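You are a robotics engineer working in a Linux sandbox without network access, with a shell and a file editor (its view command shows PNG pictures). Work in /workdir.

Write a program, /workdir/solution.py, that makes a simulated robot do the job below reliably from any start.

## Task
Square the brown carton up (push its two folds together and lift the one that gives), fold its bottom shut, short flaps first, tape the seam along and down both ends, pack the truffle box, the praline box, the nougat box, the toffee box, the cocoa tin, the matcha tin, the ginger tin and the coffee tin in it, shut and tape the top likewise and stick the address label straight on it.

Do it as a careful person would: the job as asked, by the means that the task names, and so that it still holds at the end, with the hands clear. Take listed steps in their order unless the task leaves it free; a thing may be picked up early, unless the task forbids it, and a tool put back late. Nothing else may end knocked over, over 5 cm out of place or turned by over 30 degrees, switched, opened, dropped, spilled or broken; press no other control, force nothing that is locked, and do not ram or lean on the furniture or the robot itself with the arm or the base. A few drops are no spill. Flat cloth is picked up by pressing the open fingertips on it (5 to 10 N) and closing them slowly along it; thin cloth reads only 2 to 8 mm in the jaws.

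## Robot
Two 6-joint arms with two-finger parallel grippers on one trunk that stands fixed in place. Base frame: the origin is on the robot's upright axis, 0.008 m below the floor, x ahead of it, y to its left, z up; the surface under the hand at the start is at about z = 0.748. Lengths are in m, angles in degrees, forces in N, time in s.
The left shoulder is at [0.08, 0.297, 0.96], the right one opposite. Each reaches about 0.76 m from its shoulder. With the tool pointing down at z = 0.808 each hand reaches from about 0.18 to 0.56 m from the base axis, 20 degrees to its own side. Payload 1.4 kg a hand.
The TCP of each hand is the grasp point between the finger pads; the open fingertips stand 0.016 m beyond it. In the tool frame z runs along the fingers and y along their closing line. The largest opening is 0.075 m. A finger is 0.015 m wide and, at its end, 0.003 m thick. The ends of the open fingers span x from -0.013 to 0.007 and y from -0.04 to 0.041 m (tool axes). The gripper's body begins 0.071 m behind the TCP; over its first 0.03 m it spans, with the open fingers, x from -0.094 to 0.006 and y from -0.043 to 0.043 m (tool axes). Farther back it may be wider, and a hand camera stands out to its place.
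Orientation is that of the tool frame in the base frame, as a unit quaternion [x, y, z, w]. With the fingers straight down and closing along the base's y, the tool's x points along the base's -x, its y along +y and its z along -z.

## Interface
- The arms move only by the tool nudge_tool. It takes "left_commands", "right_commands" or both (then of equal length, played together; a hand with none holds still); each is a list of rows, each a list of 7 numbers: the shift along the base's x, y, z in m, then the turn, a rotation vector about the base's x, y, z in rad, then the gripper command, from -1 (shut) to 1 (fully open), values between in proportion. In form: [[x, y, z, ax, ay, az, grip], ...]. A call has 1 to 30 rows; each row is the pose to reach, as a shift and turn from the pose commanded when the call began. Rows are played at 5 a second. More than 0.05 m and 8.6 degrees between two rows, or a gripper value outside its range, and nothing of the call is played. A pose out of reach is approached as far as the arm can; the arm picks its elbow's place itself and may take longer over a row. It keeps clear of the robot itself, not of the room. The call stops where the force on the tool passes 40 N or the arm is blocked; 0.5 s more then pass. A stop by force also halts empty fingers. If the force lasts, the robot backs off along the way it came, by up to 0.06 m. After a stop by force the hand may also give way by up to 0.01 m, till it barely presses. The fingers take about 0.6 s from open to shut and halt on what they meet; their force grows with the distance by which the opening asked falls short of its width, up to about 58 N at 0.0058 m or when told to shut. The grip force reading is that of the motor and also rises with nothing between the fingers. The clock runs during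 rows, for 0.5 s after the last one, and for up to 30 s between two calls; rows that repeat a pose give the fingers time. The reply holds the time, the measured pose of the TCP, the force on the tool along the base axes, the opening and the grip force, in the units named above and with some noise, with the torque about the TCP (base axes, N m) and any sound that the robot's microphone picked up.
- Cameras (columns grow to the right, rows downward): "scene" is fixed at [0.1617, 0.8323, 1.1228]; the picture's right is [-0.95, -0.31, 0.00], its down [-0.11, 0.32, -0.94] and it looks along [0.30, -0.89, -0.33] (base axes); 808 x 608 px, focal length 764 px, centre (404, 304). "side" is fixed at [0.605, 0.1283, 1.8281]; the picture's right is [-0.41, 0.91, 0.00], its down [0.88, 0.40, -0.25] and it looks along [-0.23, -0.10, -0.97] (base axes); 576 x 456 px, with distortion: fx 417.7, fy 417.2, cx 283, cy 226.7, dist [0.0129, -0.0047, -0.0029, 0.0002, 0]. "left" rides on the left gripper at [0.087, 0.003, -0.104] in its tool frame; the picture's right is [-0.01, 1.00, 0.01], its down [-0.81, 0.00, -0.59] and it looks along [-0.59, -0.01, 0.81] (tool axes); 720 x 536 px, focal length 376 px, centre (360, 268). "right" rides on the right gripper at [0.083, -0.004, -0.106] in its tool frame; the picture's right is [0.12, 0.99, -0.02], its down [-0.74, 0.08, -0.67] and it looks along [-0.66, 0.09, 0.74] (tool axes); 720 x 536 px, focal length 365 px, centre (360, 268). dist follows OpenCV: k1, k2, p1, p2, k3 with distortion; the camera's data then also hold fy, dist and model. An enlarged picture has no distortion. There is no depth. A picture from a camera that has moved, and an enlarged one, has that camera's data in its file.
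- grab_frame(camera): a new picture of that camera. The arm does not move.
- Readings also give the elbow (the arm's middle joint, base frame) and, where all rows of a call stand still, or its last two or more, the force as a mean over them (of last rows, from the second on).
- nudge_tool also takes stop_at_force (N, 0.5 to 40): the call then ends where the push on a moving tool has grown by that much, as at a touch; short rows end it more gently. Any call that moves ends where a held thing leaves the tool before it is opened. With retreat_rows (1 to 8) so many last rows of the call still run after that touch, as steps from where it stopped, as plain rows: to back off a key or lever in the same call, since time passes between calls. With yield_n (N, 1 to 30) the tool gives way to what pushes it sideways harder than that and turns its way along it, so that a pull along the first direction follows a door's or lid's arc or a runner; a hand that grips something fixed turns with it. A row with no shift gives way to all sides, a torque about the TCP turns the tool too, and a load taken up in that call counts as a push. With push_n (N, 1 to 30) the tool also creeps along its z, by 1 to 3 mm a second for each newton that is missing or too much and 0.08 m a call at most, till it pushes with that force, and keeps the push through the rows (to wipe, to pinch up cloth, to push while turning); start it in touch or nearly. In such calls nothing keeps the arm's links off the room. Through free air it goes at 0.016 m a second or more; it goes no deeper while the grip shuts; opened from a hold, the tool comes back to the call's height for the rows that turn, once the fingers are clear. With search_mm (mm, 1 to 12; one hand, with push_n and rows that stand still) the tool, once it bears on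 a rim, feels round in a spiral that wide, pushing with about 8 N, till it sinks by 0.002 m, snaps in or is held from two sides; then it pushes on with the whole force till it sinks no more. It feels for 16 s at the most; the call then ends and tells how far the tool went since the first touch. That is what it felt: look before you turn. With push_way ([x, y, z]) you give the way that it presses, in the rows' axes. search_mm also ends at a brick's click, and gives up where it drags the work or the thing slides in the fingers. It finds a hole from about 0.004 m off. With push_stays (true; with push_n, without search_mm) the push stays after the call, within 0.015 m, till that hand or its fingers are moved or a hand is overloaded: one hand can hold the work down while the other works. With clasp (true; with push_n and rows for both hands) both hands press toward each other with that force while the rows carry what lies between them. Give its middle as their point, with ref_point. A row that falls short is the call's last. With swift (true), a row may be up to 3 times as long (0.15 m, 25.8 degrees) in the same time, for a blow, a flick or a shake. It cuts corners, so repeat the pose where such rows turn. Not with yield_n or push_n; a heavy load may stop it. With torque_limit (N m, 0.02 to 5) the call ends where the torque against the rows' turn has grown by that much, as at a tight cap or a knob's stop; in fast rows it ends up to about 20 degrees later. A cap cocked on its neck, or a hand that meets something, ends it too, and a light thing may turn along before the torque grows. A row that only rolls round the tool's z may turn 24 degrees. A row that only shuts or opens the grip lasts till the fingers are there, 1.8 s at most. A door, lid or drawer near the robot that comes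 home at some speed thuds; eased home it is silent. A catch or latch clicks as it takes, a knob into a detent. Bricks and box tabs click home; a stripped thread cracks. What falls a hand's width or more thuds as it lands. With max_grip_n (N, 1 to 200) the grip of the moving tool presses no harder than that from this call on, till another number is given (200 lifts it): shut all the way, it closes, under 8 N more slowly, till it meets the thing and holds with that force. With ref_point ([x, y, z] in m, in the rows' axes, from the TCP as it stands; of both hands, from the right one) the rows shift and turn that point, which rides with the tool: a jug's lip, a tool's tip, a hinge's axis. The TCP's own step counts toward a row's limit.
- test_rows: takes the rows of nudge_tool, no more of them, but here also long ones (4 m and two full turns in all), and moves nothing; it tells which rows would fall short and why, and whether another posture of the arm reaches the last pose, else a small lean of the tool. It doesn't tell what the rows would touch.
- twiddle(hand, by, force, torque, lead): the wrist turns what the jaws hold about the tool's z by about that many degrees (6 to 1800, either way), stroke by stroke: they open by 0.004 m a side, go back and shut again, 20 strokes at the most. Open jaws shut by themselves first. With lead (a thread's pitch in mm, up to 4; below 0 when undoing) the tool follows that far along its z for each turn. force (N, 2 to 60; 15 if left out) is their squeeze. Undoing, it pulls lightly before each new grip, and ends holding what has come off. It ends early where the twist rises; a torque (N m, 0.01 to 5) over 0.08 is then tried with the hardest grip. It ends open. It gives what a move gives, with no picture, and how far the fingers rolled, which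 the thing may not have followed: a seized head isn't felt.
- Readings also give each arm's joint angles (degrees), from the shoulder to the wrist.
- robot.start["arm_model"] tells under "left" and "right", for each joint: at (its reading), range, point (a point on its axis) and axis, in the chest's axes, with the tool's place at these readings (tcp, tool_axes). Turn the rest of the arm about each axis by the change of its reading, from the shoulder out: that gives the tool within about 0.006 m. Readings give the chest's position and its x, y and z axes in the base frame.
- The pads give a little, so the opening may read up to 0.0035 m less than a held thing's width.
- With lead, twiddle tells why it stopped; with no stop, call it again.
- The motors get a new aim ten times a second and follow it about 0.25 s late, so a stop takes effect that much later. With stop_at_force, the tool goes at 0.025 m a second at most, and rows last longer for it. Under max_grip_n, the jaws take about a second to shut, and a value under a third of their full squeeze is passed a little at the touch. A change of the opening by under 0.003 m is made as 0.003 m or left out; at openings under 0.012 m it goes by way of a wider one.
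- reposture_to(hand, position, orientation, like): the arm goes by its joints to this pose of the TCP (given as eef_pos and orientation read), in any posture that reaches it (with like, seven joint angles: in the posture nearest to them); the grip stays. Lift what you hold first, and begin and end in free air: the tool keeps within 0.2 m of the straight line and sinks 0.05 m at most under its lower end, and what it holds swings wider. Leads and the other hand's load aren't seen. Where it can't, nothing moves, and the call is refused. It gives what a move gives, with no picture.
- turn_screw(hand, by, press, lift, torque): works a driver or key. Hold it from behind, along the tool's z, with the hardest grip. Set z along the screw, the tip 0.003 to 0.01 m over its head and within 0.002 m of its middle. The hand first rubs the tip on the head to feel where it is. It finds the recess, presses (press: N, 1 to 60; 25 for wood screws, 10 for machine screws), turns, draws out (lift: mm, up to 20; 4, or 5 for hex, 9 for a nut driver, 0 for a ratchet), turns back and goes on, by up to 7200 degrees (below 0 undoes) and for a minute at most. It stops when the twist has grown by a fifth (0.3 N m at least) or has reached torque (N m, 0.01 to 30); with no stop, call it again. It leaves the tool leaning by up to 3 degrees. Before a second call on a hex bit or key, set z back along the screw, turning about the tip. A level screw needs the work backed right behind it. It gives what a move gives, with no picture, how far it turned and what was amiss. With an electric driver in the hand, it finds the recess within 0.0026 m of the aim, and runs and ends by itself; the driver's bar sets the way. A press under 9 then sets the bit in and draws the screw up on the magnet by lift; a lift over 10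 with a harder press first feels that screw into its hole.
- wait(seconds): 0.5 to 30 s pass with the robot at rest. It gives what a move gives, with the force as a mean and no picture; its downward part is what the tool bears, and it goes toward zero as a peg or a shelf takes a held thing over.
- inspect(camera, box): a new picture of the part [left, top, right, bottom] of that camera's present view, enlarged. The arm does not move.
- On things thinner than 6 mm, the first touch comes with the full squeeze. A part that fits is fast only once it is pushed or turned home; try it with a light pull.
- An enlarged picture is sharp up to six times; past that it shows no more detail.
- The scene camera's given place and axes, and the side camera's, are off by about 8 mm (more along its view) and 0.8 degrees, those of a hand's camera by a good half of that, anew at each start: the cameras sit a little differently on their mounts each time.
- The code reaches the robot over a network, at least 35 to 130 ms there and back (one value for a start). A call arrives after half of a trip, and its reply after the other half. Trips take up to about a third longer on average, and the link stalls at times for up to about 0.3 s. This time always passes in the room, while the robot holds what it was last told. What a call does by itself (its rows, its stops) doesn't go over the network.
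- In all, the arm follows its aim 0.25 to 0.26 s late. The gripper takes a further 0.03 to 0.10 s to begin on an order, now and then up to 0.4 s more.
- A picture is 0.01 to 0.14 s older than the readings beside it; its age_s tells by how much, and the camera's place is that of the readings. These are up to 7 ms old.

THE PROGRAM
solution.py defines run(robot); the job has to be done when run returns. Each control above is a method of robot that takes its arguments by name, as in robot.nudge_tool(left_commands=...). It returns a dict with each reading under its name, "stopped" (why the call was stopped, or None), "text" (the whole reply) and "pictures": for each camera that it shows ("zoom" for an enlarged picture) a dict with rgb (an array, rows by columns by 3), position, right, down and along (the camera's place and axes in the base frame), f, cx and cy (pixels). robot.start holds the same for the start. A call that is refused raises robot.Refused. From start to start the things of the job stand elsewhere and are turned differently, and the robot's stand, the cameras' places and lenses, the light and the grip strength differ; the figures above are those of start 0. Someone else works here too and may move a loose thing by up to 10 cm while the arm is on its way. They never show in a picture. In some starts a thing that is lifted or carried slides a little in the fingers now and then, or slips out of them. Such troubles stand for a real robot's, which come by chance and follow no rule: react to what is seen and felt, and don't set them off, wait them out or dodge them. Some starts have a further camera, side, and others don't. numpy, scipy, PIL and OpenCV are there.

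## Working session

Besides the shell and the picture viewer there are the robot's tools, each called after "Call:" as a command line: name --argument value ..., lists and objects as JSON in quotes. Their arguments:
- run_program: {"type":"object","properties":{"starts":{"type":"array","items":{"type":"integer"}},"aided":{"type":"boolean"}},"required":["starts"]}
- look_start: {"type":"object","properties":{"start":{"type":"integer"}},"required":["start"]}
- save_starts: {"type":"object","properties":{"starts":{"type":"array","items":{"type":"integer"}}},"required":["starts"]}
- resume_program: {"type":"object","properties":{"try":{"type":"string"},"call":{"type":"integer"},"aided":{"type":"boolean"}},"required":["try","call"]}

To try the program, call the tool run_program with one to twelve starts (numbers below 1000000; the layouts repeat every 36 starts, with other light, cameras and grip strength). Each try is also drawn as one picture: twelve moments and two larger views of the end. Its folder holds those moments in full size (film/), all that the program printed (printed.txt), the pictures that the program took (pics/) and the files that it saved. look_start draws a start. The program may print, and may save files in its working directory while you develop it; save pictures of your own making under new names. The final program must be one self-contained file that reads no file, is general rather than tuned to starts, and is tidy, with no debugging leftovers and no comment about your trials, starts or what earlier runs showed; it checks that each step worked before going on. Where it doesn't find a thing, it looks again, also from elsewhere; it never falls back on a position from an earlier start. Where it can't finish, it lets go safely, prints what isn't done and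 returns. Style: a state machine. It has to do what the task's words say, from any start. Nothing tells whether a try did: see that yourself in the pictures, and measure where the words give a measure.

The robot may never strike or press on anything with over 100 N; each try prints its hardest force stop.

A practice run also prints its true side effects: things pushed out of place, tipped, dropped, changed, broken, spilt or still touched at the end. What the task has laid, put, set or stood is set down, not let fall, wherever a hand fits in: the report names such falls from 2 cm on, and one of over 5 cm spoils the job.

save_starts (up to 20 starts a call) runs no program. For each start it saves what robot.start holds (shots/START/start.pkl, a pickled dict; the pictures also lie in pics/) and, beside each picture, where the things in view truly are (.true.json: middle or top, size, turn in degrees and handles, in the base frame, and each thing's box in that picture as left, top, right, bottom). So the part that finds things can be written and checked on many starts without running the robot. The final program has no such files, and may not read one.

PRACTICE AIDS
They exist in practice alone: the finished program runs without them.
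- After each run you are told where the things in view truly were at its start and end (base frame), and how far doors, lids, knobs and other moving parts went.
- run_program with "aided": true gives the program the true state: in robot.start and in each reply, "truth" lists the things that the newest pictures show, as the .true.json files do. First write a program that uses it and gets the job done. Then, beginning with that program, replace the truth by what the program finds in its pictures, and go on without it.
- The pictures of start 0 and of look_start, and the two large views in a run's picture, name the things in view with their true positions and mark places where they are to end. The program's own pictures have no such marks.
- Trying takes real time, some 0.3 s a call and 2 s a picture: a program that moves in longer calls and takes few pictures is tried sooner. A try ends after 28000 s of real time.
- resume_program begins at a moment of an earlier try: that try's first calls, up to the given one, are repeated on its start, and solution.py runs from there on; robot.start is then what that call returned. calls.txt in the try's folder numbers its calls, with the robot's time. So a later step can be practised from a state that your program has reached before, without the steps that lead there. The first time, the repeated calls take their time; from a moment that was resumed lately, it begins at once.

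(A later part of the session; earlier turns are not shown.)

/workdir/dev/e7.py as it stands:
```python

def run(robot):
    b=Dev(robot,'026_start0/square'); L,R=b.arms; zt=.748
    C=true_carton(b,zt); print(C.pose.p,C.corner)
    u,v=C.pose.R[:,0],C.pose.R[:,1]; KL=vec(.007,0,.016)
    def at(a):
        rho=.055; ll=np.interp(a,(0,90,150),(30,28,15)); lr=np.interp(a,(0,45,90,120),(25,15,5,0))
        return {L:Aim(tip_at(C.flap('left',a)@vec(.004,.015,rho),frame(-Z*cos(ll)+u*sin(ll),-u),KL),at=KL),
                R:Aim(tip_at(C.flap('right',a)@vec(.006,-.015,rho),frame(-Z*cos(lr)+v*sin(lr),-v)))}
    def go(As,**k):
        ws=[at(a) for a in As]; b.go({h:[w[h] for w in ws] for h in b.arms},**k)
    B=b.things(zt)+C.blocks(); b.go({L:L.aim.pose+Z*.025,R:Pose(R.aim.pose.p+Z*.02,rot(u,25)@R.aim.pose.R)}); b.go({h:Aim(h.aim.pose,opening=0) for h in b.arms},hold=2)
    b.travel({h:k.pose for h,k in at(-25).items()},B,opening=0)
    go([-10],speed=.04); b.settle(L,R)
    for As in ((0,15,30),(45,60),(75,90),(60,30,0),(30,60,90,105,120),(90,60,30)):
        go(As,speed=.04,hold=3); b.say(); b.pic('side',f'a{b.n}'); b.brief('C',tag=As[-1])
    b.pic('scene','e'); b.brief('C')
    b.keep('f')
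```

```bash
cd /workdir/dev; cat box.py gun.py fold.py xlib.py
```

```text
# ---------------------------------------------------------------- the carton

LONG, SHORT, WALL, FLAP, BOARD = .23, .16, .101, .08, .0035
SLOTS = (.0043, .0043)


class Carton:
    """The upright carton. Its frame lies in the middle of the upper hinges, x toward the right end."""

    def __init__(self, pose, depth, corner=90):
        self.pose, self.depth, self.corner = pose, depth, corner
        self.folds = {'left': 0, 'right': 0, 'front': 0, 'back': 0}

    def hinge(self, side):
        """Middle of a flap's hinge, the wall's outward normal and half the hinge's length."""
        u, up = self.pose.R[:, 0], self.pose.R[:, 2]
        across = self.pose.R @ heading(self.corner)
        sign = 1 if side in ('right', 'back') else -1
        if side in ('front', 'back'):
            return self.pose.p + sign * across * SHORT / 2, sign * np.cross(up, u), LONG / 2
        return self.pose.p + sign * u * LONG / 2 - up * BOARD, sign * np.cross(across, up), SHORT / 2

    def flap(self, side, fold):
        """Frame on the middle of the hinge: z toward the flap's free edge, x out of its outer face."""
        at, out, _ = self.hinge(side)
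        up = self.pose.R[:, 2]
        return Pose(at, frame(cos(fold) * up - sin(fold) * out, cos(fold) * out + sin(fold) * up))

    def blocks(self, without=()):
        blocks = []
        for side, fold in self.folds.items():
            half = self.hinge(side)[2]
            blocks.append(Block(self.flap(side, 0) @ Pose((0, 0, -self.depth / 2)), (.002, half, self.depth / 2)))
            if side not in without:
                blocks.append(Block(self.flap(side, fold) @ Pose((0, 0, FLAP / 2)), (.002, half, FLAP / 2)))
        return blocks

    def solids(self, legs=True, slots=None):
        slots = slots or SLOTS
        solids = []
        for side, fold in self.folds.items():
            half, short = self.hinge(side)[2], side in ('left', 'right')
            wall, height, cut = self.flap(side, 0), WALL - 2 * BOARD * short, slots[short]
            solids += [Solid(wall, oblong(0, BOARD, -half, half), -height, 0, BROWN),
                       Solid(self.flap(side, fold), oblong(0, BOARD, cut - half, half - cut), 0, FLAP, BROWN, True)]
            if legs:
                solids.append(Solid(wall @ Pose((0, 0, -height), rot(X, 180)), oblong(0, BOARD, cut - half, half - cut), 0, FLAP, BROWN, True))
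        return solids


# ---------------------------------------------------------------- choosing the hand's attitude

def attitudes(step=10):
    """Tool axes that point level or below, with every roll."""
    out = []
    for lean in range(0, 91, step):
        for toward in np.linspace(0, 360, max(1, round(360 / step * sin(lean))), endpoint=False):
            tip = rot(heading(toward - 90), lean) @ frame(-Z, -X)
            out += [tip @ rot(Z, roll) for roll in range(0, 360, step)]
    return np.array(out)


ATTITUDES = attitudes()
FINGER_TIP = np.array([(x, y, .016) for x in (-.013, .007) for y in (-.0023, .0023)])
FINGER_ROOT = np.array([(x, s * y, -.062) for x, y in ((-.07, .012), (.007, .024)) for s in (1, -1)])


# ---------------------------------------------------------------- the tape gun

ROLLER, ROLLER_RADIUS, GUN_HEIGHT = vec(.1422, -.052, .001), .0115, .029
GUN_BALLS = np.array([(.038 + .03 * cos(a), .009 + .03 * sin(a), 0, .028) for a in range(0, 360, 45)]
                     + [(*ROLLER[:2], z, ROLLER_RADIUS) for z in (-.017, 0, .015)]
                     + [(x, y, z, r) for x, y, r in ((.122, -.036, .012), (.1, -.04, .014)) for z in (-.015, .012)]
                     + [(x, -.0165, -.004, .018) for x in (-.138, -.11, -.08, -.05, -.03)])


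def gun_grasp(reverse, lean=20, gx=None):
    """The tool on the handle, in the gun's frame; reversed, its camera is on the side of the roll."""
    gx = gx or (-.045 if reverse else -.065)
    return Pose((gx, -.0165, -.003), frame(sin(lean) * X - cos(lean) * Z, X if reverse else -X))


def gun_blocks(gun):
    return [Block(gun @ Pose((.038, .009, -.002)), (.052, .052, .027)), Block(gun @ Pose((.118, -.04, -.002)), (.036, .024, .027)),
            Block(gun @ Pose((-.085, -.0165, -.008)), (.069, .011, .021))]


def gun_on(roller, travel, phi):
    """The gun with its roller at a point, rolling along `travel`, its handle tipped back by phi."""
    gx, gy = sin(phi) * travel - cos(phi) * Z, -cos(phi) * travel - sin(phi) * Z
    return tip_at(roller, np.column_stack([gx, gy, np.cross(gx, gy)]), ROLLER)


def tape_way(C, tab=.05, first=10, last=-55):
    """Roller places, gun angle and inward normal, from the right wall over the seam and down the left one."""
    half, r, way = LONG / 2 + BOARD, ROLLER_RADIUS, []
    for z in np.linspace(-tab, -.012, 4):
        way.append((vec(half + r, 0, z), first, -X))
    for a in (15, 45, 75):
        way.append((vec(half - .007 + (r + .005) * cos(a), 0, -.0035 + (r + .005) * sin(a)), first - 5, -vec(cos(a), 0, sin(a))))
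    for x in np.linspace(half - .02, .02 - half, 11):
        way.append((vec(x, 0, BOARD + r), np.interp(x, (-half, 0, half), (last + 5, -5, 0)), -Z))
    for a in (105, 135, 165):
        way.append((vec(.007 - half + (r + .005) * cos(a), 0, -.0035 + (r + .005) * sin(a)), last, -vec(cos(a), 0, sin(a))))
    for z in np.linspace(-.012, -tab - .02, 5):
        way.append((vec(-half - r, 0, z), last, X))
    return [(C.pose @ p, phi, C.pose.R @ n) for p, phi, n in way]


def merit(b, arm, way, blocks, opening=0, other=True):
    Q, m = arm.chain.solve_all(np.array([p.p for p in way]), np.array([p.R for p in way]))
    if m.min() < 0: return m.min() / 20 - 5
    sp = b.space(arm, blocks, 0, other); sp.hand = arm.hand(opening)
    return min(m.min() / 20, sp.gaps(Q).min() / .015 + .3)


def on_flap(C, side, fold, slant, turn, off, r=.058):
    F = C.flap(side, fold)
    return pinch(F.p + F.R[:, 1] * off, -F.R[:, 2], turn * F.R[:, 1], slant * turn, r)


def push_way(b, arm, C, side, blocks, folds, offs=(-.04, -.02, 0, .02, .04), other=True, rho=.055, verbose=True):
    at, out, half = C.hinge(side); along = np.cross(Z, out)
    R = ATTITUDES
    roots = np.einsum('nij,kj->nki', R, FINGER_ROOT - TIP)
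    slants = np.degrees(np.arctan2(-roots @ out, roots @ Z))
    cam, heel = slants.max(1), slants.min(1)
    sp = b.space(arm, list(blocks) + C.blocks([side]), 0, other); sp.hand = arm.hand(0)
    layers = []
    for fold in folds:
        F = C.flap(side, fold); normal = F.R[:, 0]
        Rs = R[(cam < fold + 10) & (heel > fold - 172)]
        tips = np.einsum('nij,kj->nki', Rs, FINGER_TIP)
        P = F @ vec(BOARD, 0, rho) - Rs @ TIP + normal * ((Rs @ TIP) @ normal - (tips @ normal).min(1))[:, None]
        O = np.repeat(offs, len(P)); P = np.tile(P, (len(offs), 1)) + O[:, None] * along; Rs = np.tile(Rs, (len(offs), 1, 1))
        Q, m = arm.chain.solve_all(P, Rs)
        k = np.flatnonzero(m > 3)
        if not len(k): return None
        score = np.minimum(m[k] / 20, sp.gaps(Q[k]) / .015 + .2).clip(max=1)
        order = np.argsort(-score + np.abs(O[k]))[:1500]; order = order[score[order] > 0]
        if not len(order): print('none at', fold); return None
        k = k[order]
        layers.append((P[k], Rs[k], O[k], score[order]))
    cost, back = (1 - layers[0][3]) ** 2, []
    for a, c in zip(layers, layers[1:]):
        total = cost[:, None] + (3 - a[1].reshape(-1, 9) @ c[1].reshape(-1, 9).T) * 2 + ((a[2][:, None] - c[2]) / .08) ** 2
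        back.append(total.argmin(0)); cost = total.min(0) + (1 - c[3]) ** 2
    i = [cost.argmin()]
    for k in back[::-1]: i.append(k[i[-1]])
    way = [Pose(l[0][j], l[1][j]) for l, j in zip(layers, i[::-1])]
    if verbose: print(arm.name, side, round(cost.min(), 2), [(round(float(l[3][j]), 1), float(l[2][j])) for l, j in zip(layers, i[::-1])], [(int(bearing(p.R[:, 2])), int(math.degrees(math.acos(-p.R[2, 2].clip(-1,1)))), int(bearing(p.R[:, 0]))) for p in way])
    return way


def crease_way(C, side, cam, lv, lu, off, deep=.03):
    """One finger folds the flap in, the other ends outside the wall."""
    at, out, half = C.hinge(side); along = np.cross(Z, out)
    R = rot(out, lv) @ rot(along, lu) @ frame(-Z, cam * along)
    s = -np.sign(R[:, 1] @ out)
    corner = max((-.013, .007), key=lambda x: -R[2, 0] * x)
    way = []
    for a, rho in [(-22, .058), (-8, .058)] + [(a, .058) for a in range(5, 96, 10)] + [(108, .058), (122, deep / sin(32))]:
        K = vec(corner, s * (.0375 + .0023 * (a < 90)), .016)
        way.append(Aim(tip_at(C.flap(side, a) @ vec(BOARD, 0, rho) + along * off, R, K), opening=.075, at=K))
    return way


def best(options, score):
    scored = sorted(((score(*o), o) for o in options), key=lambda k: -k[0])
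    print('best', [(round(float(s), 2), o) for s, o in scored[:4]])
    return scored[0][1]


def edge_way(C, side, cam, lean, off, deep=.045, start=0, force=7, shift=0):
    """The fingertips lie across the flap's free edge and press it down along its arc."""
    at, out, half = C.hinge(side); along = np.cross(Z, out)
    R = rot(out, lean) @ frame(-Z, cam * out)
    way = []
    for a in [start] + [a for a in (6, 13, 22, 32, 42, 52) if start + 4 < a]:
        point = C.flap(side, a) @ vec(BOARD * (.5 + .5 * min(a / 30, 1)), 0, FLAP) + along * off + out * (shift + .008 * (a / 52) ** 2)
        way.append(Aim(tip_at(point, R), -Z * np.interp(a, (20, 50), (force, 4))))
    point = at - out * .056 + along * off + out * shift
    way += [Aim(tip_at(point + Z * h, R), -Z * 4) for h in np.linspace(min(.03, way[-1].pose.p[2] - at[2] - .03), -deep, 5)]
    return way


def press_edge(b, arm, C, side, B, deep=.045, start=0, show=True, offs=None, force=8, shift=0, cams=(1,)):
    offs = offs or ((-.045, -.03, 0, .03, .045) if side in ('left', 'right') else (-.06, -.03, 0, .03, .06))
    blocks = B + C.blocks([side] + ['front'] * (side == 'back'))
    o = best(product(cams, range(-50, 51, 10), offs), lambda *o: merit(b, arm, [a.pose for a in edge_way(C, side, *o, deep, start)], blocks) - abs(o[1]) / 300 - abs(o[2]))
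    way = edge_way(C, side, *o, deep, start, force, shift)
    b.travel({arm: way[0].pose + Z * .012}, B + C.blocks(), opening=0); b.settle(arm)
    if show: b.pic(arm.name, f'h{b.n}')
    b.go({arm: Aim(way[0].pose, -Z * 2)}, speed=.03, hold=1); b.say(arm)
    if arm.lag()[2] > .004: raise Trouble('missed')
    for i in range(1, len(way), 3):
        for aim in way[i:i + 3]:
            lag = arm.lag()
            if lag[2] < -.016: b.say(arm); raise Trouble('jam')
            lag[2] *= i > 3
            arm.bias += .8 * (arm.solve(arm.aim.pose + lag)[0] - arm.solve(arm.aim.pose)[0])
            b.go({arm: aim}, speed=.04, hold=1)
        b.say(arm)
        if show: b.pic('side', f'p{b.n}'); b.brief('C', tag=side)
    return way


def squeeze_way(C, side, cam, lean, tilt, off, deep=.03):
    at, out, half = C.hinge(side); along = np.cross(Z, out)
    R = rot(out, lean) @ rot(along, tilt) @ frame(-Z, cam * along)
    return [tip_at(at + along * off - out * h + Z * z, R) for h, z in ((.012, .05), (.012, 0), (.012, -deep), (.003, -deep))]


def squeeze(b, arm, C, side, B, widths=(.05, .03, .02, .012)):
    blocks = B + C.blocks([side])
    o = best(product((1, -1), range(-40, 41, 10), (-10, 0, 10), (-.04, -.02, 0, .02, .04)), lambda *o: merit(b, arm, squeeze_way(C, side, *o), blocks, .075) - abs(o[1]) / 300 - abs(o[2]) / 100 - abs(o[3]))
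    way = squeeze_way(C, side, *o)
    b.travel({arm: way[0]}, B + C.blocks(), opening=.075); b.settle(arm)
    b.go({arm: [Aim(w, -Z * 3) for w in way[1:3]]}, speed=.05, hold=1); b.say(arm); b.pic('side', f'q{b.n}'); b.brief('C')
    for w in widths:
        b.go({arm: Aim(way[3], opening=w)}, hold=4); b.say(arm); print('  grip', b.reply[arm.name + '_gripper_force']); b.pic('side', f'q{b.n}'); b.brief('C'); b.pic(arm.name, f'h{b.n}'); b.brief('C')
    b.go({arm: [Aim(way[2], opening=.075), way[1], way[0]]}, speed=.03)


def hold_way(C, cam, lean, off, gap=.05):
    """The open hand straddles the seam and presses both long flaps shut."""
    u, v = C.pose.R[:, 0], C.pose.R[:, 1]
    R = rot(v, lean) @ frame(-Z, cam * u)
    K = vec(max((-.013, .007), key=lambda x: -R[2, 0] * x), 0, .016)
    return [Aim(tip_at(C.pose @ vec(off, 0, BOARD + h), R, K), -Z * f, w, K) for h, f, w in ((.075, 0, .075), (.04, 2, .075), (.02, 6, .075), (.01, 8, .06), (0, 10, gap))]


def true_gun(b):
    t = b.truth['red tape gun']
    return flat(t['centre'], t['yaw'])


def take_gun(b, gun, reverse, B):
    R = b.right; g = gun_grasp(reverse); P = gun @ g
    b.travel({R: P + Z * .06}, B + gun_blocks(gun), opening=.05); b.settle(R)
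    b.pic('right', f'g{b.n}')
    b.go({R: P}, speed=.06, hold=1); b.settle(R); b.jaws(R, 0, hold=4); b.say(R)
    R.load = np.column_stack([g.inv() @ GUN_BALLS[:, :3], GUN_BALLS[:, 3]]); R.weight = (4.4, g.inv() @ vec(.015, 0, 0))
    b.pic('right', f'g{b.n}')
    b.go({R: P + Z * .03}, speed=.05, hold=1); b.say(R); b.pic('right', f'g{b.n}')
    return g


def lay_gun(b, gun, g, B):
    R = b.right; P = gun @ g
    b.travel({R: P + Z * .03}, B, pace=.7); b.settle(R)
    b.go({R: P}, speed=.03, hold=1); R.weight = (0, TIP); R.load = np.zeros((0, 4)); b.go({R: P}, hold=1); b.say(R)
    b.jaws(R, .05, hold=3); b.go({R: P + Z * .06})


def gun_spot(b, B, zt, home):
    R = b.right; out = []
    for x, y in product(np.arange(.24, .6, .02), np.arange(-.7, 0, .02)):
        for rel in (-100, -90, -80, 80, 90, 100):
            yaw = bearing(vec(x, y, 0) - R.chain.base) + rel
            gun = tip_at(vec(x, y, zt + GUN_HEIGHT), rot(Z, yaw), vec(-.055, 0, 0))
            if (gun @ vec(.038, .009, 0))[0] < .3: continue
            pts = gun @ GUN_BALLS[:, :3]
            gap = min((k.distance(pts) - GUN_BALLS[:, 3]).min() for k in B[1:] + ROBOT)
            if gap < .01: continue
            m = min(merit(b, R, [gun @ gun_grasp(r), gun @ gun_grasp(r) + Z * .06], B[1:], .05) for r in (0, 1))
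            out.append((min(m, gap / .03, 1) - norm(gun.p - home.p), x, y, yaw, gap, m, gun))
    out.sort(key=lambda k: -k[0]); print([np.round(o[:6], 3) for o in out[:3]])
    return out[0][-1]


def shut(b, C, B, force=14, off=-.08):
    L = b.left
    o = best(product((-1,), range(-60, 61, 10), (off,)), lambda *o: merit(b, L, [a.pose for a in hold_way(C, *o)], B + C.blocks(['front', 'back']), .075) - abs(o[1]) / 300)
    way = hold_way(C, *o)
    b.travel({L: way[0].pose}, B + C.blocks(), opening=.075); b.settle(L)
    a = way[-1]
    b.go({L: way[1:] + [Aim(a.pose, -Z * force, None, a.at)]}, speed=.04, hold=2); b.say(L)
    C.folds.update(front=90, back=90)


def local(C, arm):
    return np.round(C.pose.inv() @ (arm.pose @ arm.aim.at) * 1e3), np.round(C.pose.R.T @ arm.lag() * 1e3), np.round(C.pose.R.T @ arm.force, 1)


def steady(b, C, B, path, force=16):
    """The left hand bears on the back flap, clear of the gun's way."""
    L, R = b.arms
    Q = np.array([R.solve(p)[0] for p in path]); c, r = R.balls(Q); r = r + np.where(np.arange(len(r)) < len(r) - len(R.load), .02, 0)
    swept = (c.reshape(1, -1, 3), np.tile(r, len(Q)))
    Rs = ATTITUDES[ATTITUDES[:, 2, 2] < -.7][::2]; sp = b.space(L, B + C.blocks(['back']), 0, False); sp.hand = L.hand(0)
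    P = C.pose @ vec(-.01, .06, BOARD) - Rs @ TIP; Ql, m = L.chain.solve_all(P, Rs); k = np.flatnonzero(m > 8)
    balls = L.chain.balls(Ql[k], hand_balls(0))
    gap = np.concatenate([gap_between((balls[0][i:i + 50], balls[1]), swept) for i in range(0, len(k), 50)])
    score = np.minimum(np.minimum(gap / .025, m[k] / 20), sp.gaps(Ql[k]) / .01 + .5).clip(max=1) - Rs[k, 2, 2] * .5 - abs(Rs[k, 2, 0]) * .2
    i = k[score.argmax()]; print('steady', score.max(), gap[score.argmax()], m[i], np.round(C.pose.R.T @ Rs[i], 2).T[::2])
    K = FINGER_TIP[(FINGER_TIP @ Rs[i].T)[:, 2].argmin()]
    pose = tip_at(C.pose @ vec(-.01, .06, BOARD), Rs[i], K)
    b.travel({L: pose + Z * .015}, B + C.blocks(), opening=0, margin=.012); b.settle(L)
    b.go({L: [Aim(pose, -Z * 2, at=K), Aim(pose, -Z * force, at=K)]}, speed=.04, hold=2); b.say(L)


def body_corners():
    return np.array([(0, y, z) for y in (-SHORT / 2 - BOARD, SHORT / 2 + BOARD) for z in (WALL / 2 + BOARD, -WALL / 2 - FLAP)])


HAND_OUTLINE = np.vstack([FINGER_ROOT, [(.106, y, -.107) for y in (-.011, .011)], [(-.094, y, -.071) for y in (-.043, .043)]]) - TIP


def roll(b, K, zt, turn, B, force=8, tag='r'):
    w = LONG / 2 + BOARD; u = K.R[:, 0]; ahead = np.cross(u, Z) * np.sign(turn)
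    corners = body_corners(); R = K.R @ rot(X, turn); c = corners @ R.T; p = (K @ corners).mean(0) - c.mean(0)
    K2 = Pose((p[0], p[1], zt - c[:, 2].min()), R)
    edge = max(corners, key=lambda k: (K @ k) @ (ahead - Z)); com = vec(0, 0, -.012)
    d = rot(X, -20 * np.sign(turn)) @ unit(com - edge); hold = com + d * min(.06 / abs(d[1]), (.033 if d[2] < 0 else .04) / abs(d[2])); r = norm(hold - edge)
    a, e = K @ hold, K2 @ hold; foot = vec(e[0], e[1], zt) - ahead * r * .45
    path = [a, a + Z * (zt + r - a[2]) * .7, foot + Z * (r + .01)] + [foot + r * (Z * cos(k) + ahead * sin(k)) - Z * .004 for k in (5, 15, 27)] + [e - Z * .003]
    print('hold', hold, 'r', r)
    body = lambda K: Block(K @ Pose((0, 0, -(FLAP - BOARD) / 2)), (w, SHORT / 2 + BOARD, (WALL + FLAP + BOARD) / 2))
    ways = {}
    for arm, n in zip(b.arms, (-u, u)):
        Rs = ATTITUDES
        Rs = Rs[(np.einsum('nij,kj->nki', Rs, HAND_OUTLINE) @ n / np.linalg.norm(HAND_OUTLINE, axis=1)).min(1) > .12]
        sp = b.space(arm, B, 0, False); sp.hand = arm.hand(0); score = np.ones(len(Rs))
        for k in (path[0], path[2], path[-2], path[-1]):
            Q, m = arm.chain.solve_all(k + n * w - Rs @ TIP, Rs); score = np.minimum(score, np.minimum(m / 20, sp.gaps(Q) / .015 + .3))
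        score += .5 * np.minimum(abs(Rs[:, :, 0] @ u), .3) - .1 * Rs[:, :, 2] @ n
        Rr = Rs[score.argmax()]; at = FINGER_TIP[(FINGER_TIP @ Rr.T @ n).argmin()]; print('pivot', score.max(), np.round(rot(Z, -bearing(u)) @ Rr, 2).T[::2].ravel())
        ways[arm] = ([tip_at(k + n * w, Rr, at) for k in path], at, n)
    b.travel({arm: way[0] + n * .02 for arm, (way, at, n) in ways.items()}, B + [body(K)], opening=0); b.settle(*b.arms)
    def go(l, **k): b.go({arm: [Aim(way[i] + n * gap, -n * f + Z * lift, at=at) for i, f, gap, lift in l] for arm, (way, at, n) in ways.items()}, **k); b.say()
    go([(0, 0, 0, 0), (0, force, 0, 0)], speed=.04, hold=2)
    for i, part in enumerate(((1,), (2,), (3, 4, 5), (6,))):
        go([(j, force, 0, .45) for j in part], speed=.05, hold=1); b.pic('scene', f'{tag}{i}'); b.brief('lw', 'rw')
    go([(6, 0, 0, 0), (6, 0, .025, 0)], speed=.04)
    b.pic('side', f'{tag}5'); b.brief('lw', 'rw', 'C', 'Bw'); print('    want', K2 @ vec(-.1167, 0, 0), K2 @ vec(.1167, 0, 0))
    return K2

import pickle, os, time
from itertools import product
from PIL import Image
np.set_printoptions(precision=4, suppress=True, linewidth=170)
MODEL = pickle.load(open('/workdir/shots/0/start.pkl', 'rb'))['arm_model']
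DOWN = frame(-Z, -X)


class Dev(Rig):
    def __init__(s, robot, keep=None, n=0, cal=None):
        s.n = n; s.truth = {}; s.log = []; s.extra = {}
        super().__init__(robot, robot.start.get('arm_model') or MODEL)
        if keep:
            k = pickle.load(open('/workdir/runs/' + keep + '.pkl', 'rb'))
            s.n, s.truth, s.extra = k['n'], k['truth'], k['extra']
            for a, d in zip(s.arms, k['arms']):
                a.command = Pose(*d['command'])
                a.aim = Aim(Pose(*d['pose']), d['force'], None, d['at'])
                a.opening, a.load, a.weight, a.bias = d['rest']
                if len(a.bias) == 3: a.bias = np.zeros(6)
        if cal is not None:
            for i, a in enumerate(s.arms):
                aim = a.aim
                a.calibrate(pickle.load(open(f'/workdir/dev/cal{cal}.pkl', 'rb'))[a.name])
                if keep and np.any(k['arms'][i].get('errors', 0)): a.aim = aim
        s.tr(robot.start)

    def tr(s, r):
        s.last = {t['name']: t for t in r.get('truth') or []}
        s.truth.update(s.last)

    def call(s, name, **k):
        s.n += 1
        r = super().call(name, **k); s.tr(r); s.reply = r
        if name == 'nudge_tool':
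            extra = [l for l in r['text'].split('\n') if not (l.startswith(('left_', 'right_', 'chest', 'time')) or 'joints allow' in l)]
            if extra or r['stopped']: print('  !!', s.n, r['stopped'], extra)
        return r

    def say(s, *arms):
        for a in arms or s.arms:
            print(f'#{s.n} {a.name[0]} tip', a.pose @ a.aim.at, 'e', np.round((a.pose @ a.aim.at - a.aim.pose @ a.aim.at) * 1e3).astype(int), 'F', np.round(a.force, 1), 'w%.1f' % (a.width * 1e3))

    def pic(s, cam, name=None, box=None):
        r = s.call('inspect', camera=cam, box=[int(b) for b in box]) if box is not None else s.call('grab_frame', camera=cam)
        c = dict(r['pictures']['zoom' if box is not None else cam])
        rec = {k: v for k, v in c.items() if k != 'rgb'}
        rec.update(cam=cam, n=s.n, name=name, truth=dict(s.last), arms=[dict(p=a.read_pose.p, R=a.read_pose.R, q=a.read_q, w=a.width, f=a.force) for a in s.arms])
        s.log.append(rec); pickle.dump(s.log, open('log.pkl', 'wb'))
        if name: Image.fromarray(c['rgb']).save(name + '.png')
        return c

    def zoom(s, cam, base, P, rad, name):
        Q = np.array([base[k] for k in ('right', 'down', 'along')]) @ (P - base['position'])
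        u = Q[:2] / Q[2] * base['f'] + [base['cx'], base['cy']]; r = rad / Q[2] * base['f']
        H, W = base['rgb'].shape[:2]
        return s.pic(cam, name, [max(0, u[0] - r * 1.3), max(0, u[1] - r), min(W, u[0] + r * 1.3), min(H, u[1] + r)])

    def keep(s, tag):
        print('KEEP', tag, 'call', s.n)
        t = lambda P: (P.p, P.R)
        pickle.dump(dict(truth=s.truth, n=s.n, extra=s.extra, arms=[dict(command=t(a.command), errors=a.errors, pose=t(a.aim.pose), force=a.aim.force, at=a.aim.at, rest=(a.opening, a.load, a.weight, a.bias)) for a in s.arms]), open(f'{tag}.pkl', 'wb'))

    def brief(s, *names, tag=''):
        o = []
        for n, t in s.last.items():
            if n.startswith('brown carton') and 'inside' not in n:
                k = ''.join(w[0] for w in n.replace('back', 'Back').split()[2:]) if n != 'brown carton' else 'C'
                o.append(k + ('=%.0f' % t['now'] if 'now' in t else '') + ('@%.3f,%.3f,%.3f' % tuple(t['centre']) if k in names else ''))
        print('  T', tag, ' '.join(sorted(o)))

    def c(s, n):
        return np.array(s.truth[n if n in s.truth else 'brown carton ' + n]['centre'])

    def things(s, zt, card=.72):
        B = [Block(Pose((.6, 0, zt - .05)), (.45, .8, .05)), Block(Pose((card + .12, -.1, zt + .12)), (.12, .3, .14))]
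        for n, t in s.truth.items():
            if n.endswith(('tin', 'box')): B.append(Block(flat(t['centre'], t['yaw']), (.023, .023, .019)))
            if n == 'red tape gun' and t['tilt'] < 10: B.append(Block(flat(t['centre'], t['yaw']), (.155, .065, .03)))
            if n == 'address label': B.append(Block(flat(np.array(t['centre']) - Z * .04, t['yaw']), (.07, .1, .04)))
        return B


def clasp_pose(c, n, d, w, g=30):
    return tip_at(c - n * w, frame(cos(g) * n + sin(g) * d, d), vec(-.013, 0, .016))


def start0(b):
    from json import load
    for t in load(open('/workdir/shots/0/pics/000_side.true.json'))['things']: b.truth.setdefault(t['name'], t)
    b.truth.setdefault('red tape gun', dict(centre=[.36, -.37, .777], yaw=-8, tilt=0))


def pinch(hinge, d, e, g, r=.055):
    """Pinch a flap: d from its free edge to the hinge, e along the hinge (the way the tool slants)."""
    return Pose(hinge - d * r, frame(cos(g) * d + sin(g) * e, -e))


def true_carton(b, zt, legs=True):
    t = b.truth['brown carton']; yaw = t['yaw']
    f, k = b.c('brown carton'), b.c('back wall')
    d = rot(Z, -yaw) @ (k - f)
    mid = (f + k) / 2; h = .181 if legs else .1045
    return Carton(flat((mid[0], mid[1], zt + h), yaw), h, math.degrees(math.acos(d[0] / .16)))


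def wrench(a, about):
    """Force and moment that the arm exerts, from its joints' lag."""
    q = a.chain.solve(a.read_pose)[0]; tau = (a.chain.solve(a.command)[0] - q) * STIFFNESS
    _, P, A = a.chain.joints(q)
    J = np.hstack([np.cross(A, about - P), A])
    return np.linalg.solve(J, tau)
```

```bash
cd /workdir/dev; for f in old/e7.py e1.py e4.py e10.py e21.py e23.py e24.py; do echo "#### $f"; cat $f; done
```

```text
#### old/e7.py

def run(robot):
    b=resume(robot,'/workdir/runs/009_start0/keep_touch.pkl')
    x=.387; zt=.748
    RL=rot(X,-24)@DOWN; RR=rot(X,24)@DOWN
    cl=b.L.p+vec(0,-.001,0); cr=b.Rh.p.copy()
    def arc(a): return cr+vec(0,.16*(math.cos(.035)-math.cos(math.radians(a))),.16*(math.sin(math.radians(a))-.035))
    b.go(left=[loaded(b.L,cl,RL,(0,-16,0))],right=[loaded(b.Rh,cr,RR,(0,16,0))],step=.01,turn=3,say=False)
    for a,F in ((15,16),(30,6),(45,4),(60,3),(75,2),(90,1.5)):
        R2=rot(X,-24-10*min(1,max(0,a-30)/45))@DOWN
        c2=tip(cl+RL@vec(-.003,0,.016),R2)[0]
        b.go(left=[loaded(b.L,c2,R2,(0,-F,0))],right=[loaded(b.Rh,arc(a)-vec(0,0,.01*max(0,a-45)/45),RR,(0,F,0))],hold=1,step=.008,turn=2,say=a>50)
        b.pic('scene',f'b{a}'); b.show(a)
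    b.keep('sq')
    p=b.Rh.p.copy()
    for over in (0,.03,.06):
        b.go(right=[(p+vec(0,over+.005,-.01),RR)],step=.008,hold=2)
        b.pic('scene',f'o{over}'); b.show('over')
        b.go(right=[(p+vec(0,-.10,-.01),RR)],step=.008,hold=5,say=False)
        b.pic('scene',f'r{over}'); b.show('released')
#### e1.py

def run(robot):
    b=Dev(robot,n=55); L,R=b.arms; zt=.748; w=.1185
    from json import load
    for t in load(open('/workdir/shots/0/pics/000_side.true.json'))['things']: b.truth.setdefault(t['name'],t)
    b.truth['red tape gun']=dict(centre=[.36,-.37,.777],yaw=-8,tilt=0)
    b.go({L:L.pose+vec(0,.06,.10),R:R.pose+vec(0,-.06,.02)},hold=2)
    b.pic('scene'); b.brief('C','lw','rw')
    # over-bend: left tip is the stop on the left wall, right tip pushes the right wall
    x=.389; A=b.c('brown carton')[1]+.115
    def wall(A,a,s,side):
        d=vec(0,-cos(a),sin(a)); n=vec(0,sin(a),cos(a))*side
        return vec(x,A-(.23 if side<0 else 0),zt+.0035)+d*s+n*.0035
    RL=rot(X,-60)@DOWN; RR=rot(X,30)@DOWN
    def tube(a):
        c=(wall(A,a,.08,1)+wall(A,a,.08,-1))/2
        return Block(Pose(c),(.13,.125+abs(.08*cos(a)),.085))
    b.travel({L:tip_at(wall(A,76,.06,1)+Y*.03,RL),R:tip_at(wall(A,76,.12,-1)-Y*.04,RR)},b.things(zt)+[tube(76)])
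    b.pic('scene','a'); b.say()
    stop=wall(A,90,.06,1)
    def at(a):
        A2=stop[1]+.0566/sin(a)*cos(a)-.0035/sin(a)
        return {L:tip_at(stop,RL),R:tip_at(wall(A2,a,.125,-1),RR)}
    b.go(at(76),speed=.04)
    for top in (125,140):
        ws=[at(a) for a in range(80,top+1,5)]
        b.go({h:[w[h] for w in ws] for h in b.arms},speed=.05,hold=3); b.pic('scene',f'o{top}'); b.brief('C',tag=top); b.say()
        ws=[at(a) for a in range(top,55,-5)]
        b.go({h:[w[h] for w in ws] for h in b.arms},speed=.05,hold=3); b.pic('scene',f'r{top}'); b.brief('C',tag='rel')
    b.keep('bent')
#### e4.py

def run(robot):
    b=Dev(robot,'020_start0/bent'); L,R=b.arms; zt=.748
    b.go({L:L.pose+vec(0,.04,.03),R:R.pose+vec(0,-.10,.02)},hold=4)
    b.pic('scene'); b.brief('C','lw','rw','Bw')
    c=(b.c('left wall')+b.c('right wall'))/2; Bw=b.c('back wall')
    def st(P,al,th,lead,g=48):
        Q=rot(Z,al)@rot(Y,th); a,u,e=Q@X,Q@Z,-Q@Y
        return pinch(P-.181*a+.157*u+.036*e,rot(Z,al)@rot(Y,th+lead)@X,e,g)
    P0=vec(Bw[0]+.1305,Bw[1]+.036,zt); P1=vec(.356,-.078,zt)
    first=st(P0,0,0,20); low=first+vec(-.003,0,-.015)
    b.travel({L:low.back(.06),R:Pose((.3,-.36,.92),DOWN)},b.things(zt)+[Block(Pose(c),(.13,.14,.085))],opening=.06)
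    b.go({L:low},speed=.06); b.pic('scene','a')
    b.go({L:[Aim(first,opening=.02)]},speed=.04); b.jaws(L,0); b.say(L)
    b.pic('scene','b'); b.brief('C','Bw')
    b.keep('pinched')
    for i,(s,al,th,lead) in enumerate(((.3,15,15,20),(.7,35,28,20),(1,50,38,20),(1,50,55,20),(1,50,75,12),(1,50,90,0))):
        b.go({L:st(P0+(P1-P0)*s,al,th,lead)},speed=.07,spin=20,hold=2); b.say(L)
        b.pic('scene',f'c{i}'); b.brief('C','Bw')
    b.keep('stood')
    b.jaws(L,.03); b.go({L:L.pose.back(.05)},speed=.05,hold=2)
    b.pic('scene','d'); b.brief('C','Bw','lw','rw'); b.pic('side','e'); b.brief('C','Bw','lw','rw')
    b.keep('free')
#### e10.py

from itertools import product
def run(robot):
    b=Dev(robot,'023_start0/stood'); L,R=b.arms; zt=.748
    C=true_carton(b,zt); B=b.things(zt)
    u,v=C.pose.R[:,0],C.pose.R[:,1]; back=C.hinge('back')[0]+vec(.002,.002,.002)
    def P(cor): return pinch(back-C.pose.R@heading(cor)*SHORT+u*.055,-Z,u,38,.06)
    b.travel({R:P(70).back(.045)},B+C.blocks(),opening=.05)
    b.go({R:P(70)},speed=.06); b.jaws(R,0)
    def sweep(a0,a1): b.go({R:[P(a) for a in np.linspace(a0,a1,9)[1:]]},speed=.08,hold=2)
    sweep(70,150); sweep(150,90)
    b.jaws(R,.04); b.go({R:P(90)+Z*.06},hold=1)
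    b.pic('side','a'); b.brief('C',tag='free')
    b.keep('held')
    C=true_carton(b,zt); print(C.pose.p,C.corner)
    if C.corner<80: C=Carton(Pose(back-v*.08,C.pose.R),.181)
    blocks=B+C.blocks(['right'])
    o=best(product((1,-1),range(20,51,10),(-30,-20,-10,0,10),(.02,.03)),lambda *o: merit(b,R,[a.pose for a in crease_way(C,'right',*o)],blocks,.075))
    way=crease_way(C,'right',*o)
    b.travel({R:way[0].pose},B+C.blocks(),opening=.075)
    for i in range(1,len(way),3):
        b.creep({R:way[i:i+3],L:[L.aim]}); b.say(); b.pic('side',f'b{i}'); b.brief('C',tag=i)
    b.keep('down')
#### e21.py

def run(robot):
    b=Dev(robot,'051_start0/w0',cal=0); L,R=b.arms; zt=.748
    sd=b.pic('side','a'); sc=b.pic('scene'); C=true_carton(b,zt); C.folds.update(right=95,left=95,front=90,back=90)
    B=b.things(zt); g=gun_grasp(True); at=g.inv()@ROLLER; known=set(b.truth)
    t=-C.pose.R[:,0]
    pose=lambda x,z,phi: gun_on(C.pose@vec(x,0,z-.003),t,phi)@g
    def to(x,z,phi,fx,fz,pic=None,speed=.04):
        b.go({R:Aim(pose(x,z,phi),C.pose.R@vec(fx,0,fz),at=at)},speed=speed,hold=1)
        print(b.n,*local(C,R))
        if pic:
            b.zoom('scene',sc,C.pose@vec(x,0,z),.09,pic);  print('   C',b.c('brown carton'),b.truth['brown carton']['yaw'],'gun',np.array(b.truth['red tape gun']['centre'])-(R.pose@g.inv()).p)
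        return C.pose.inv()@(R.pose@at)
    for z in (-.035,-.02,-.004): to(.13,z,10,-5,0)
    to(.13,-.004,10,0,0); to(.129,.01,10,0,0); to(.12,.018,10,0,0); to(.104,.017,10,0,0); b.settle(R)
    to(.104,.015,10,0,-5,'p1'); to(.06,.015,0,0,-6); b.keep('top')
    a=L.aim; b.go({L:[Aim(a.pose,at=a.at),a.pose+Z*.03]})
    steady(b,C,B,[pose(*k) for k in ((.06,.015,0),(0,.015,-10),(-.05,.015,-25),(-.1,.015,-50),(-.13,0,-52),(-.13,-.06,-52),(-.13,-.06,-35))])
    b.zoom('side',sd,C.pose.p,.15,'p2'); b.keep('steady')
    for k in ((0,.015,-10),(-.05,.015,-25),(-.1,.015,-52)): to(*k,0,-6)
    b.keep('edge')
    to(-.1,.015,-55,0,0); to(-.12,.017,-55,0,0); to(-.131,.008,-55,0,0); to(-.132,-.008,-55,0,0); b.settle(R)
    to(-.13,-.008,-55,5,0,'p3')
    for z in (-.025,-.04,-.055,-.07): to(-.13,z,-55,6,0)
    to(-.13,z,-55,6,0,'p4'); b.keep('down')
    for phi in (-50,-46,-42,-38,-34): to(-.13,z,phi,6,0,f'c{-phi}')
    to(-.16,z,phi,0,0,'p5'); b.keep('cut')
#### e23.py

def att(psi,tau,cam):
    return frame(heading(psi)*cos(tau)-Z*sin(tau),cam*heading(psi+90))
def run(robot):
    b=Dev(robot,cal=0); L,R=b.arms; zt=.748; start0(b)
    t=b.truth.pop('address label'); B=b.things(zt); c=np.array(t['centre']); a=t['yaw']+90; d=heading(a)
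    B.append(Block(flat(c+d*.04-Z*.04,a),(.06,.06,.04)))
    b.travel({R:Pose((.33,-.50,.92),rot(Z,-30)@DOWN),L:Pose((.26,.4,.99),DOWN)},B); b.pic('right','a')
    b.travel({R:tip_at(c-d*.10+Z*.01,att(a-45,30,1))},B); b.pic('right','b')
    sc=b.pic('scene'); sd=b.pic('side'); b.zoom('scene',sc,c,.08,'c'); b.zoom('side',sd,c,.1,'d')
    o=best(product((0,),(25,),(1,-1)),lambda r,tau,cam:merit(b,R,[tip_at(c-d*.038,att(a+r,tau,cam))],B[:-1],.02))
    P=tip_at(c-d*.038,att(a+o[0],*o[1:]))
    b.travel({R:P+-d*.04},B,opening=.025); b.settle(R); b.pic('right','e'); b.keep('near')
    b.go({R:P},speed=.04); b.settle(R); b.pic('right','f'); b.zoom('scene',sc,c,.08,'g')
    b.jaws(R,0,hold=4); b.say(R); b.pic('right','h'); b.zoom('scene',sc,c,.08,'i'); print(b.truth['address label']); b.keep('gripped')
    for k in range(1,4):
        b.go({R:P+(Z*.012-d*.015)*k},speed=.03,hold=1); b.say(R); b.zoom('scene',sc,c,.08,f'j{k}'); print(b.truth['address label'])
    b.pic('right','k'); b.keep('off')
#### e24.py

def att(psi,tau,cam):
    return frame(heading(psi)*cos(tau)-Z*sin(tau),cam*heading(psi+90))
def run(robot):
    b=Dev(robot,'057_start0/near',cal=0); L,R=b.arms; zt=.748
    t=b.truth.pop('address label'); B=b.things(zt); c=np.array(t['centre']); a=t['yaw']+90; d=heading(a)
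    B.append(Block(flat(c+d*.04-Z*.04,a),(.06,.06,.04))); rel,tau=-45,30
    sc=b.pic('scene'); sd=b.pic('side')
    G=vec(.40,-.10,zt+.0125); a2=140; d2=heading(a2)
    pose=lambda c,a,cam: tip_at(c-heading(a)*.036,att(a+rel,tau,cam))
    cam,=best(product((1,-1)),lambda cam:merit(b,R,[pose(c,a,cam),pose(G,a2,cam)],B[1:-1],.02))
    P=pose(c,a,cam); u=heading(a+rel/2)
    b.travel({R:P+-u*.045},B,opening=.025); b.settle(R)
    b.go({R:P},speed=.04); b.settle(R); b.zoom('scene',sc,c,.08,'a')
    b.jaws(R,0,hold=4); b.say(R); b.zoom('scene',sc,c,.08,'b'); print(b.truth['address label'])
    b.go({R:[P+(Z*.012-d*.015)*3,P+Z*.06+-d*.05]},speed=.04,hold=1); b.zoom('scene',sc,c,.1,'c'); print(b.truth['address label'])
    P=pose(G,a2,cam)
    b.travel({R:P+Z*.08},B+[Block(Pose((.4,-.4,zt)),(.2,.3,.07))]); b.settle(R); b.keep('over')
    def look(n): b.zoom('scene',sc,G,.08,n); print(n,b.truth['address label'])
    for h in (.04,.02,.006):
        b.go({R:P+Z*h+d2*(.086-math.sqrt(.086**2-h*h))},speed=.03,hold=1); look(f'd{int(h*1e3)}')
    b.say(R)
    RL=frame(-Z*cos(25)+heading(-50)*sin(25),d2); K=FINGER_TIP[(FINGER_TIP@RL.T)[:,2].argmin()]
    Q=lambda s: tip_at(G+d2*s,RL,K)
    b.travel({L:Q(.035)+Z*.03},B,opening=0); b.settle(L)
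    b.go({L:[Aim(Q(.035),at=K),Aim(Q(.035),-Z*8,at=K)]},speed=.04,hold=2); look('e'); b.keep('pressed')
    b.go({R:Aim(P+Z*.004,opening=.012)},hold=3); look('f')
    b.go({R:P+Z*.002+-heading(a2+rel)*.015},speed=.02,hold=1); look('g'); b.say(R)
    b.go({R:P+Z*.004+-heading(a2+rel)*.05},speed=.03,hold=1); look('h'); b.say(R)
    b.go({R:P+Z*.05+-heading(a2+rel)*.12}); b.keep('free')
    b.go({L:Aim(Q(-.04),-Z*8,at=K)},speed=.04,hold=1); b.go({L:[Aim(Q(-.04),at=K),Q(0)+Z*.07]}); look('i'); b.pic('left','j')
```

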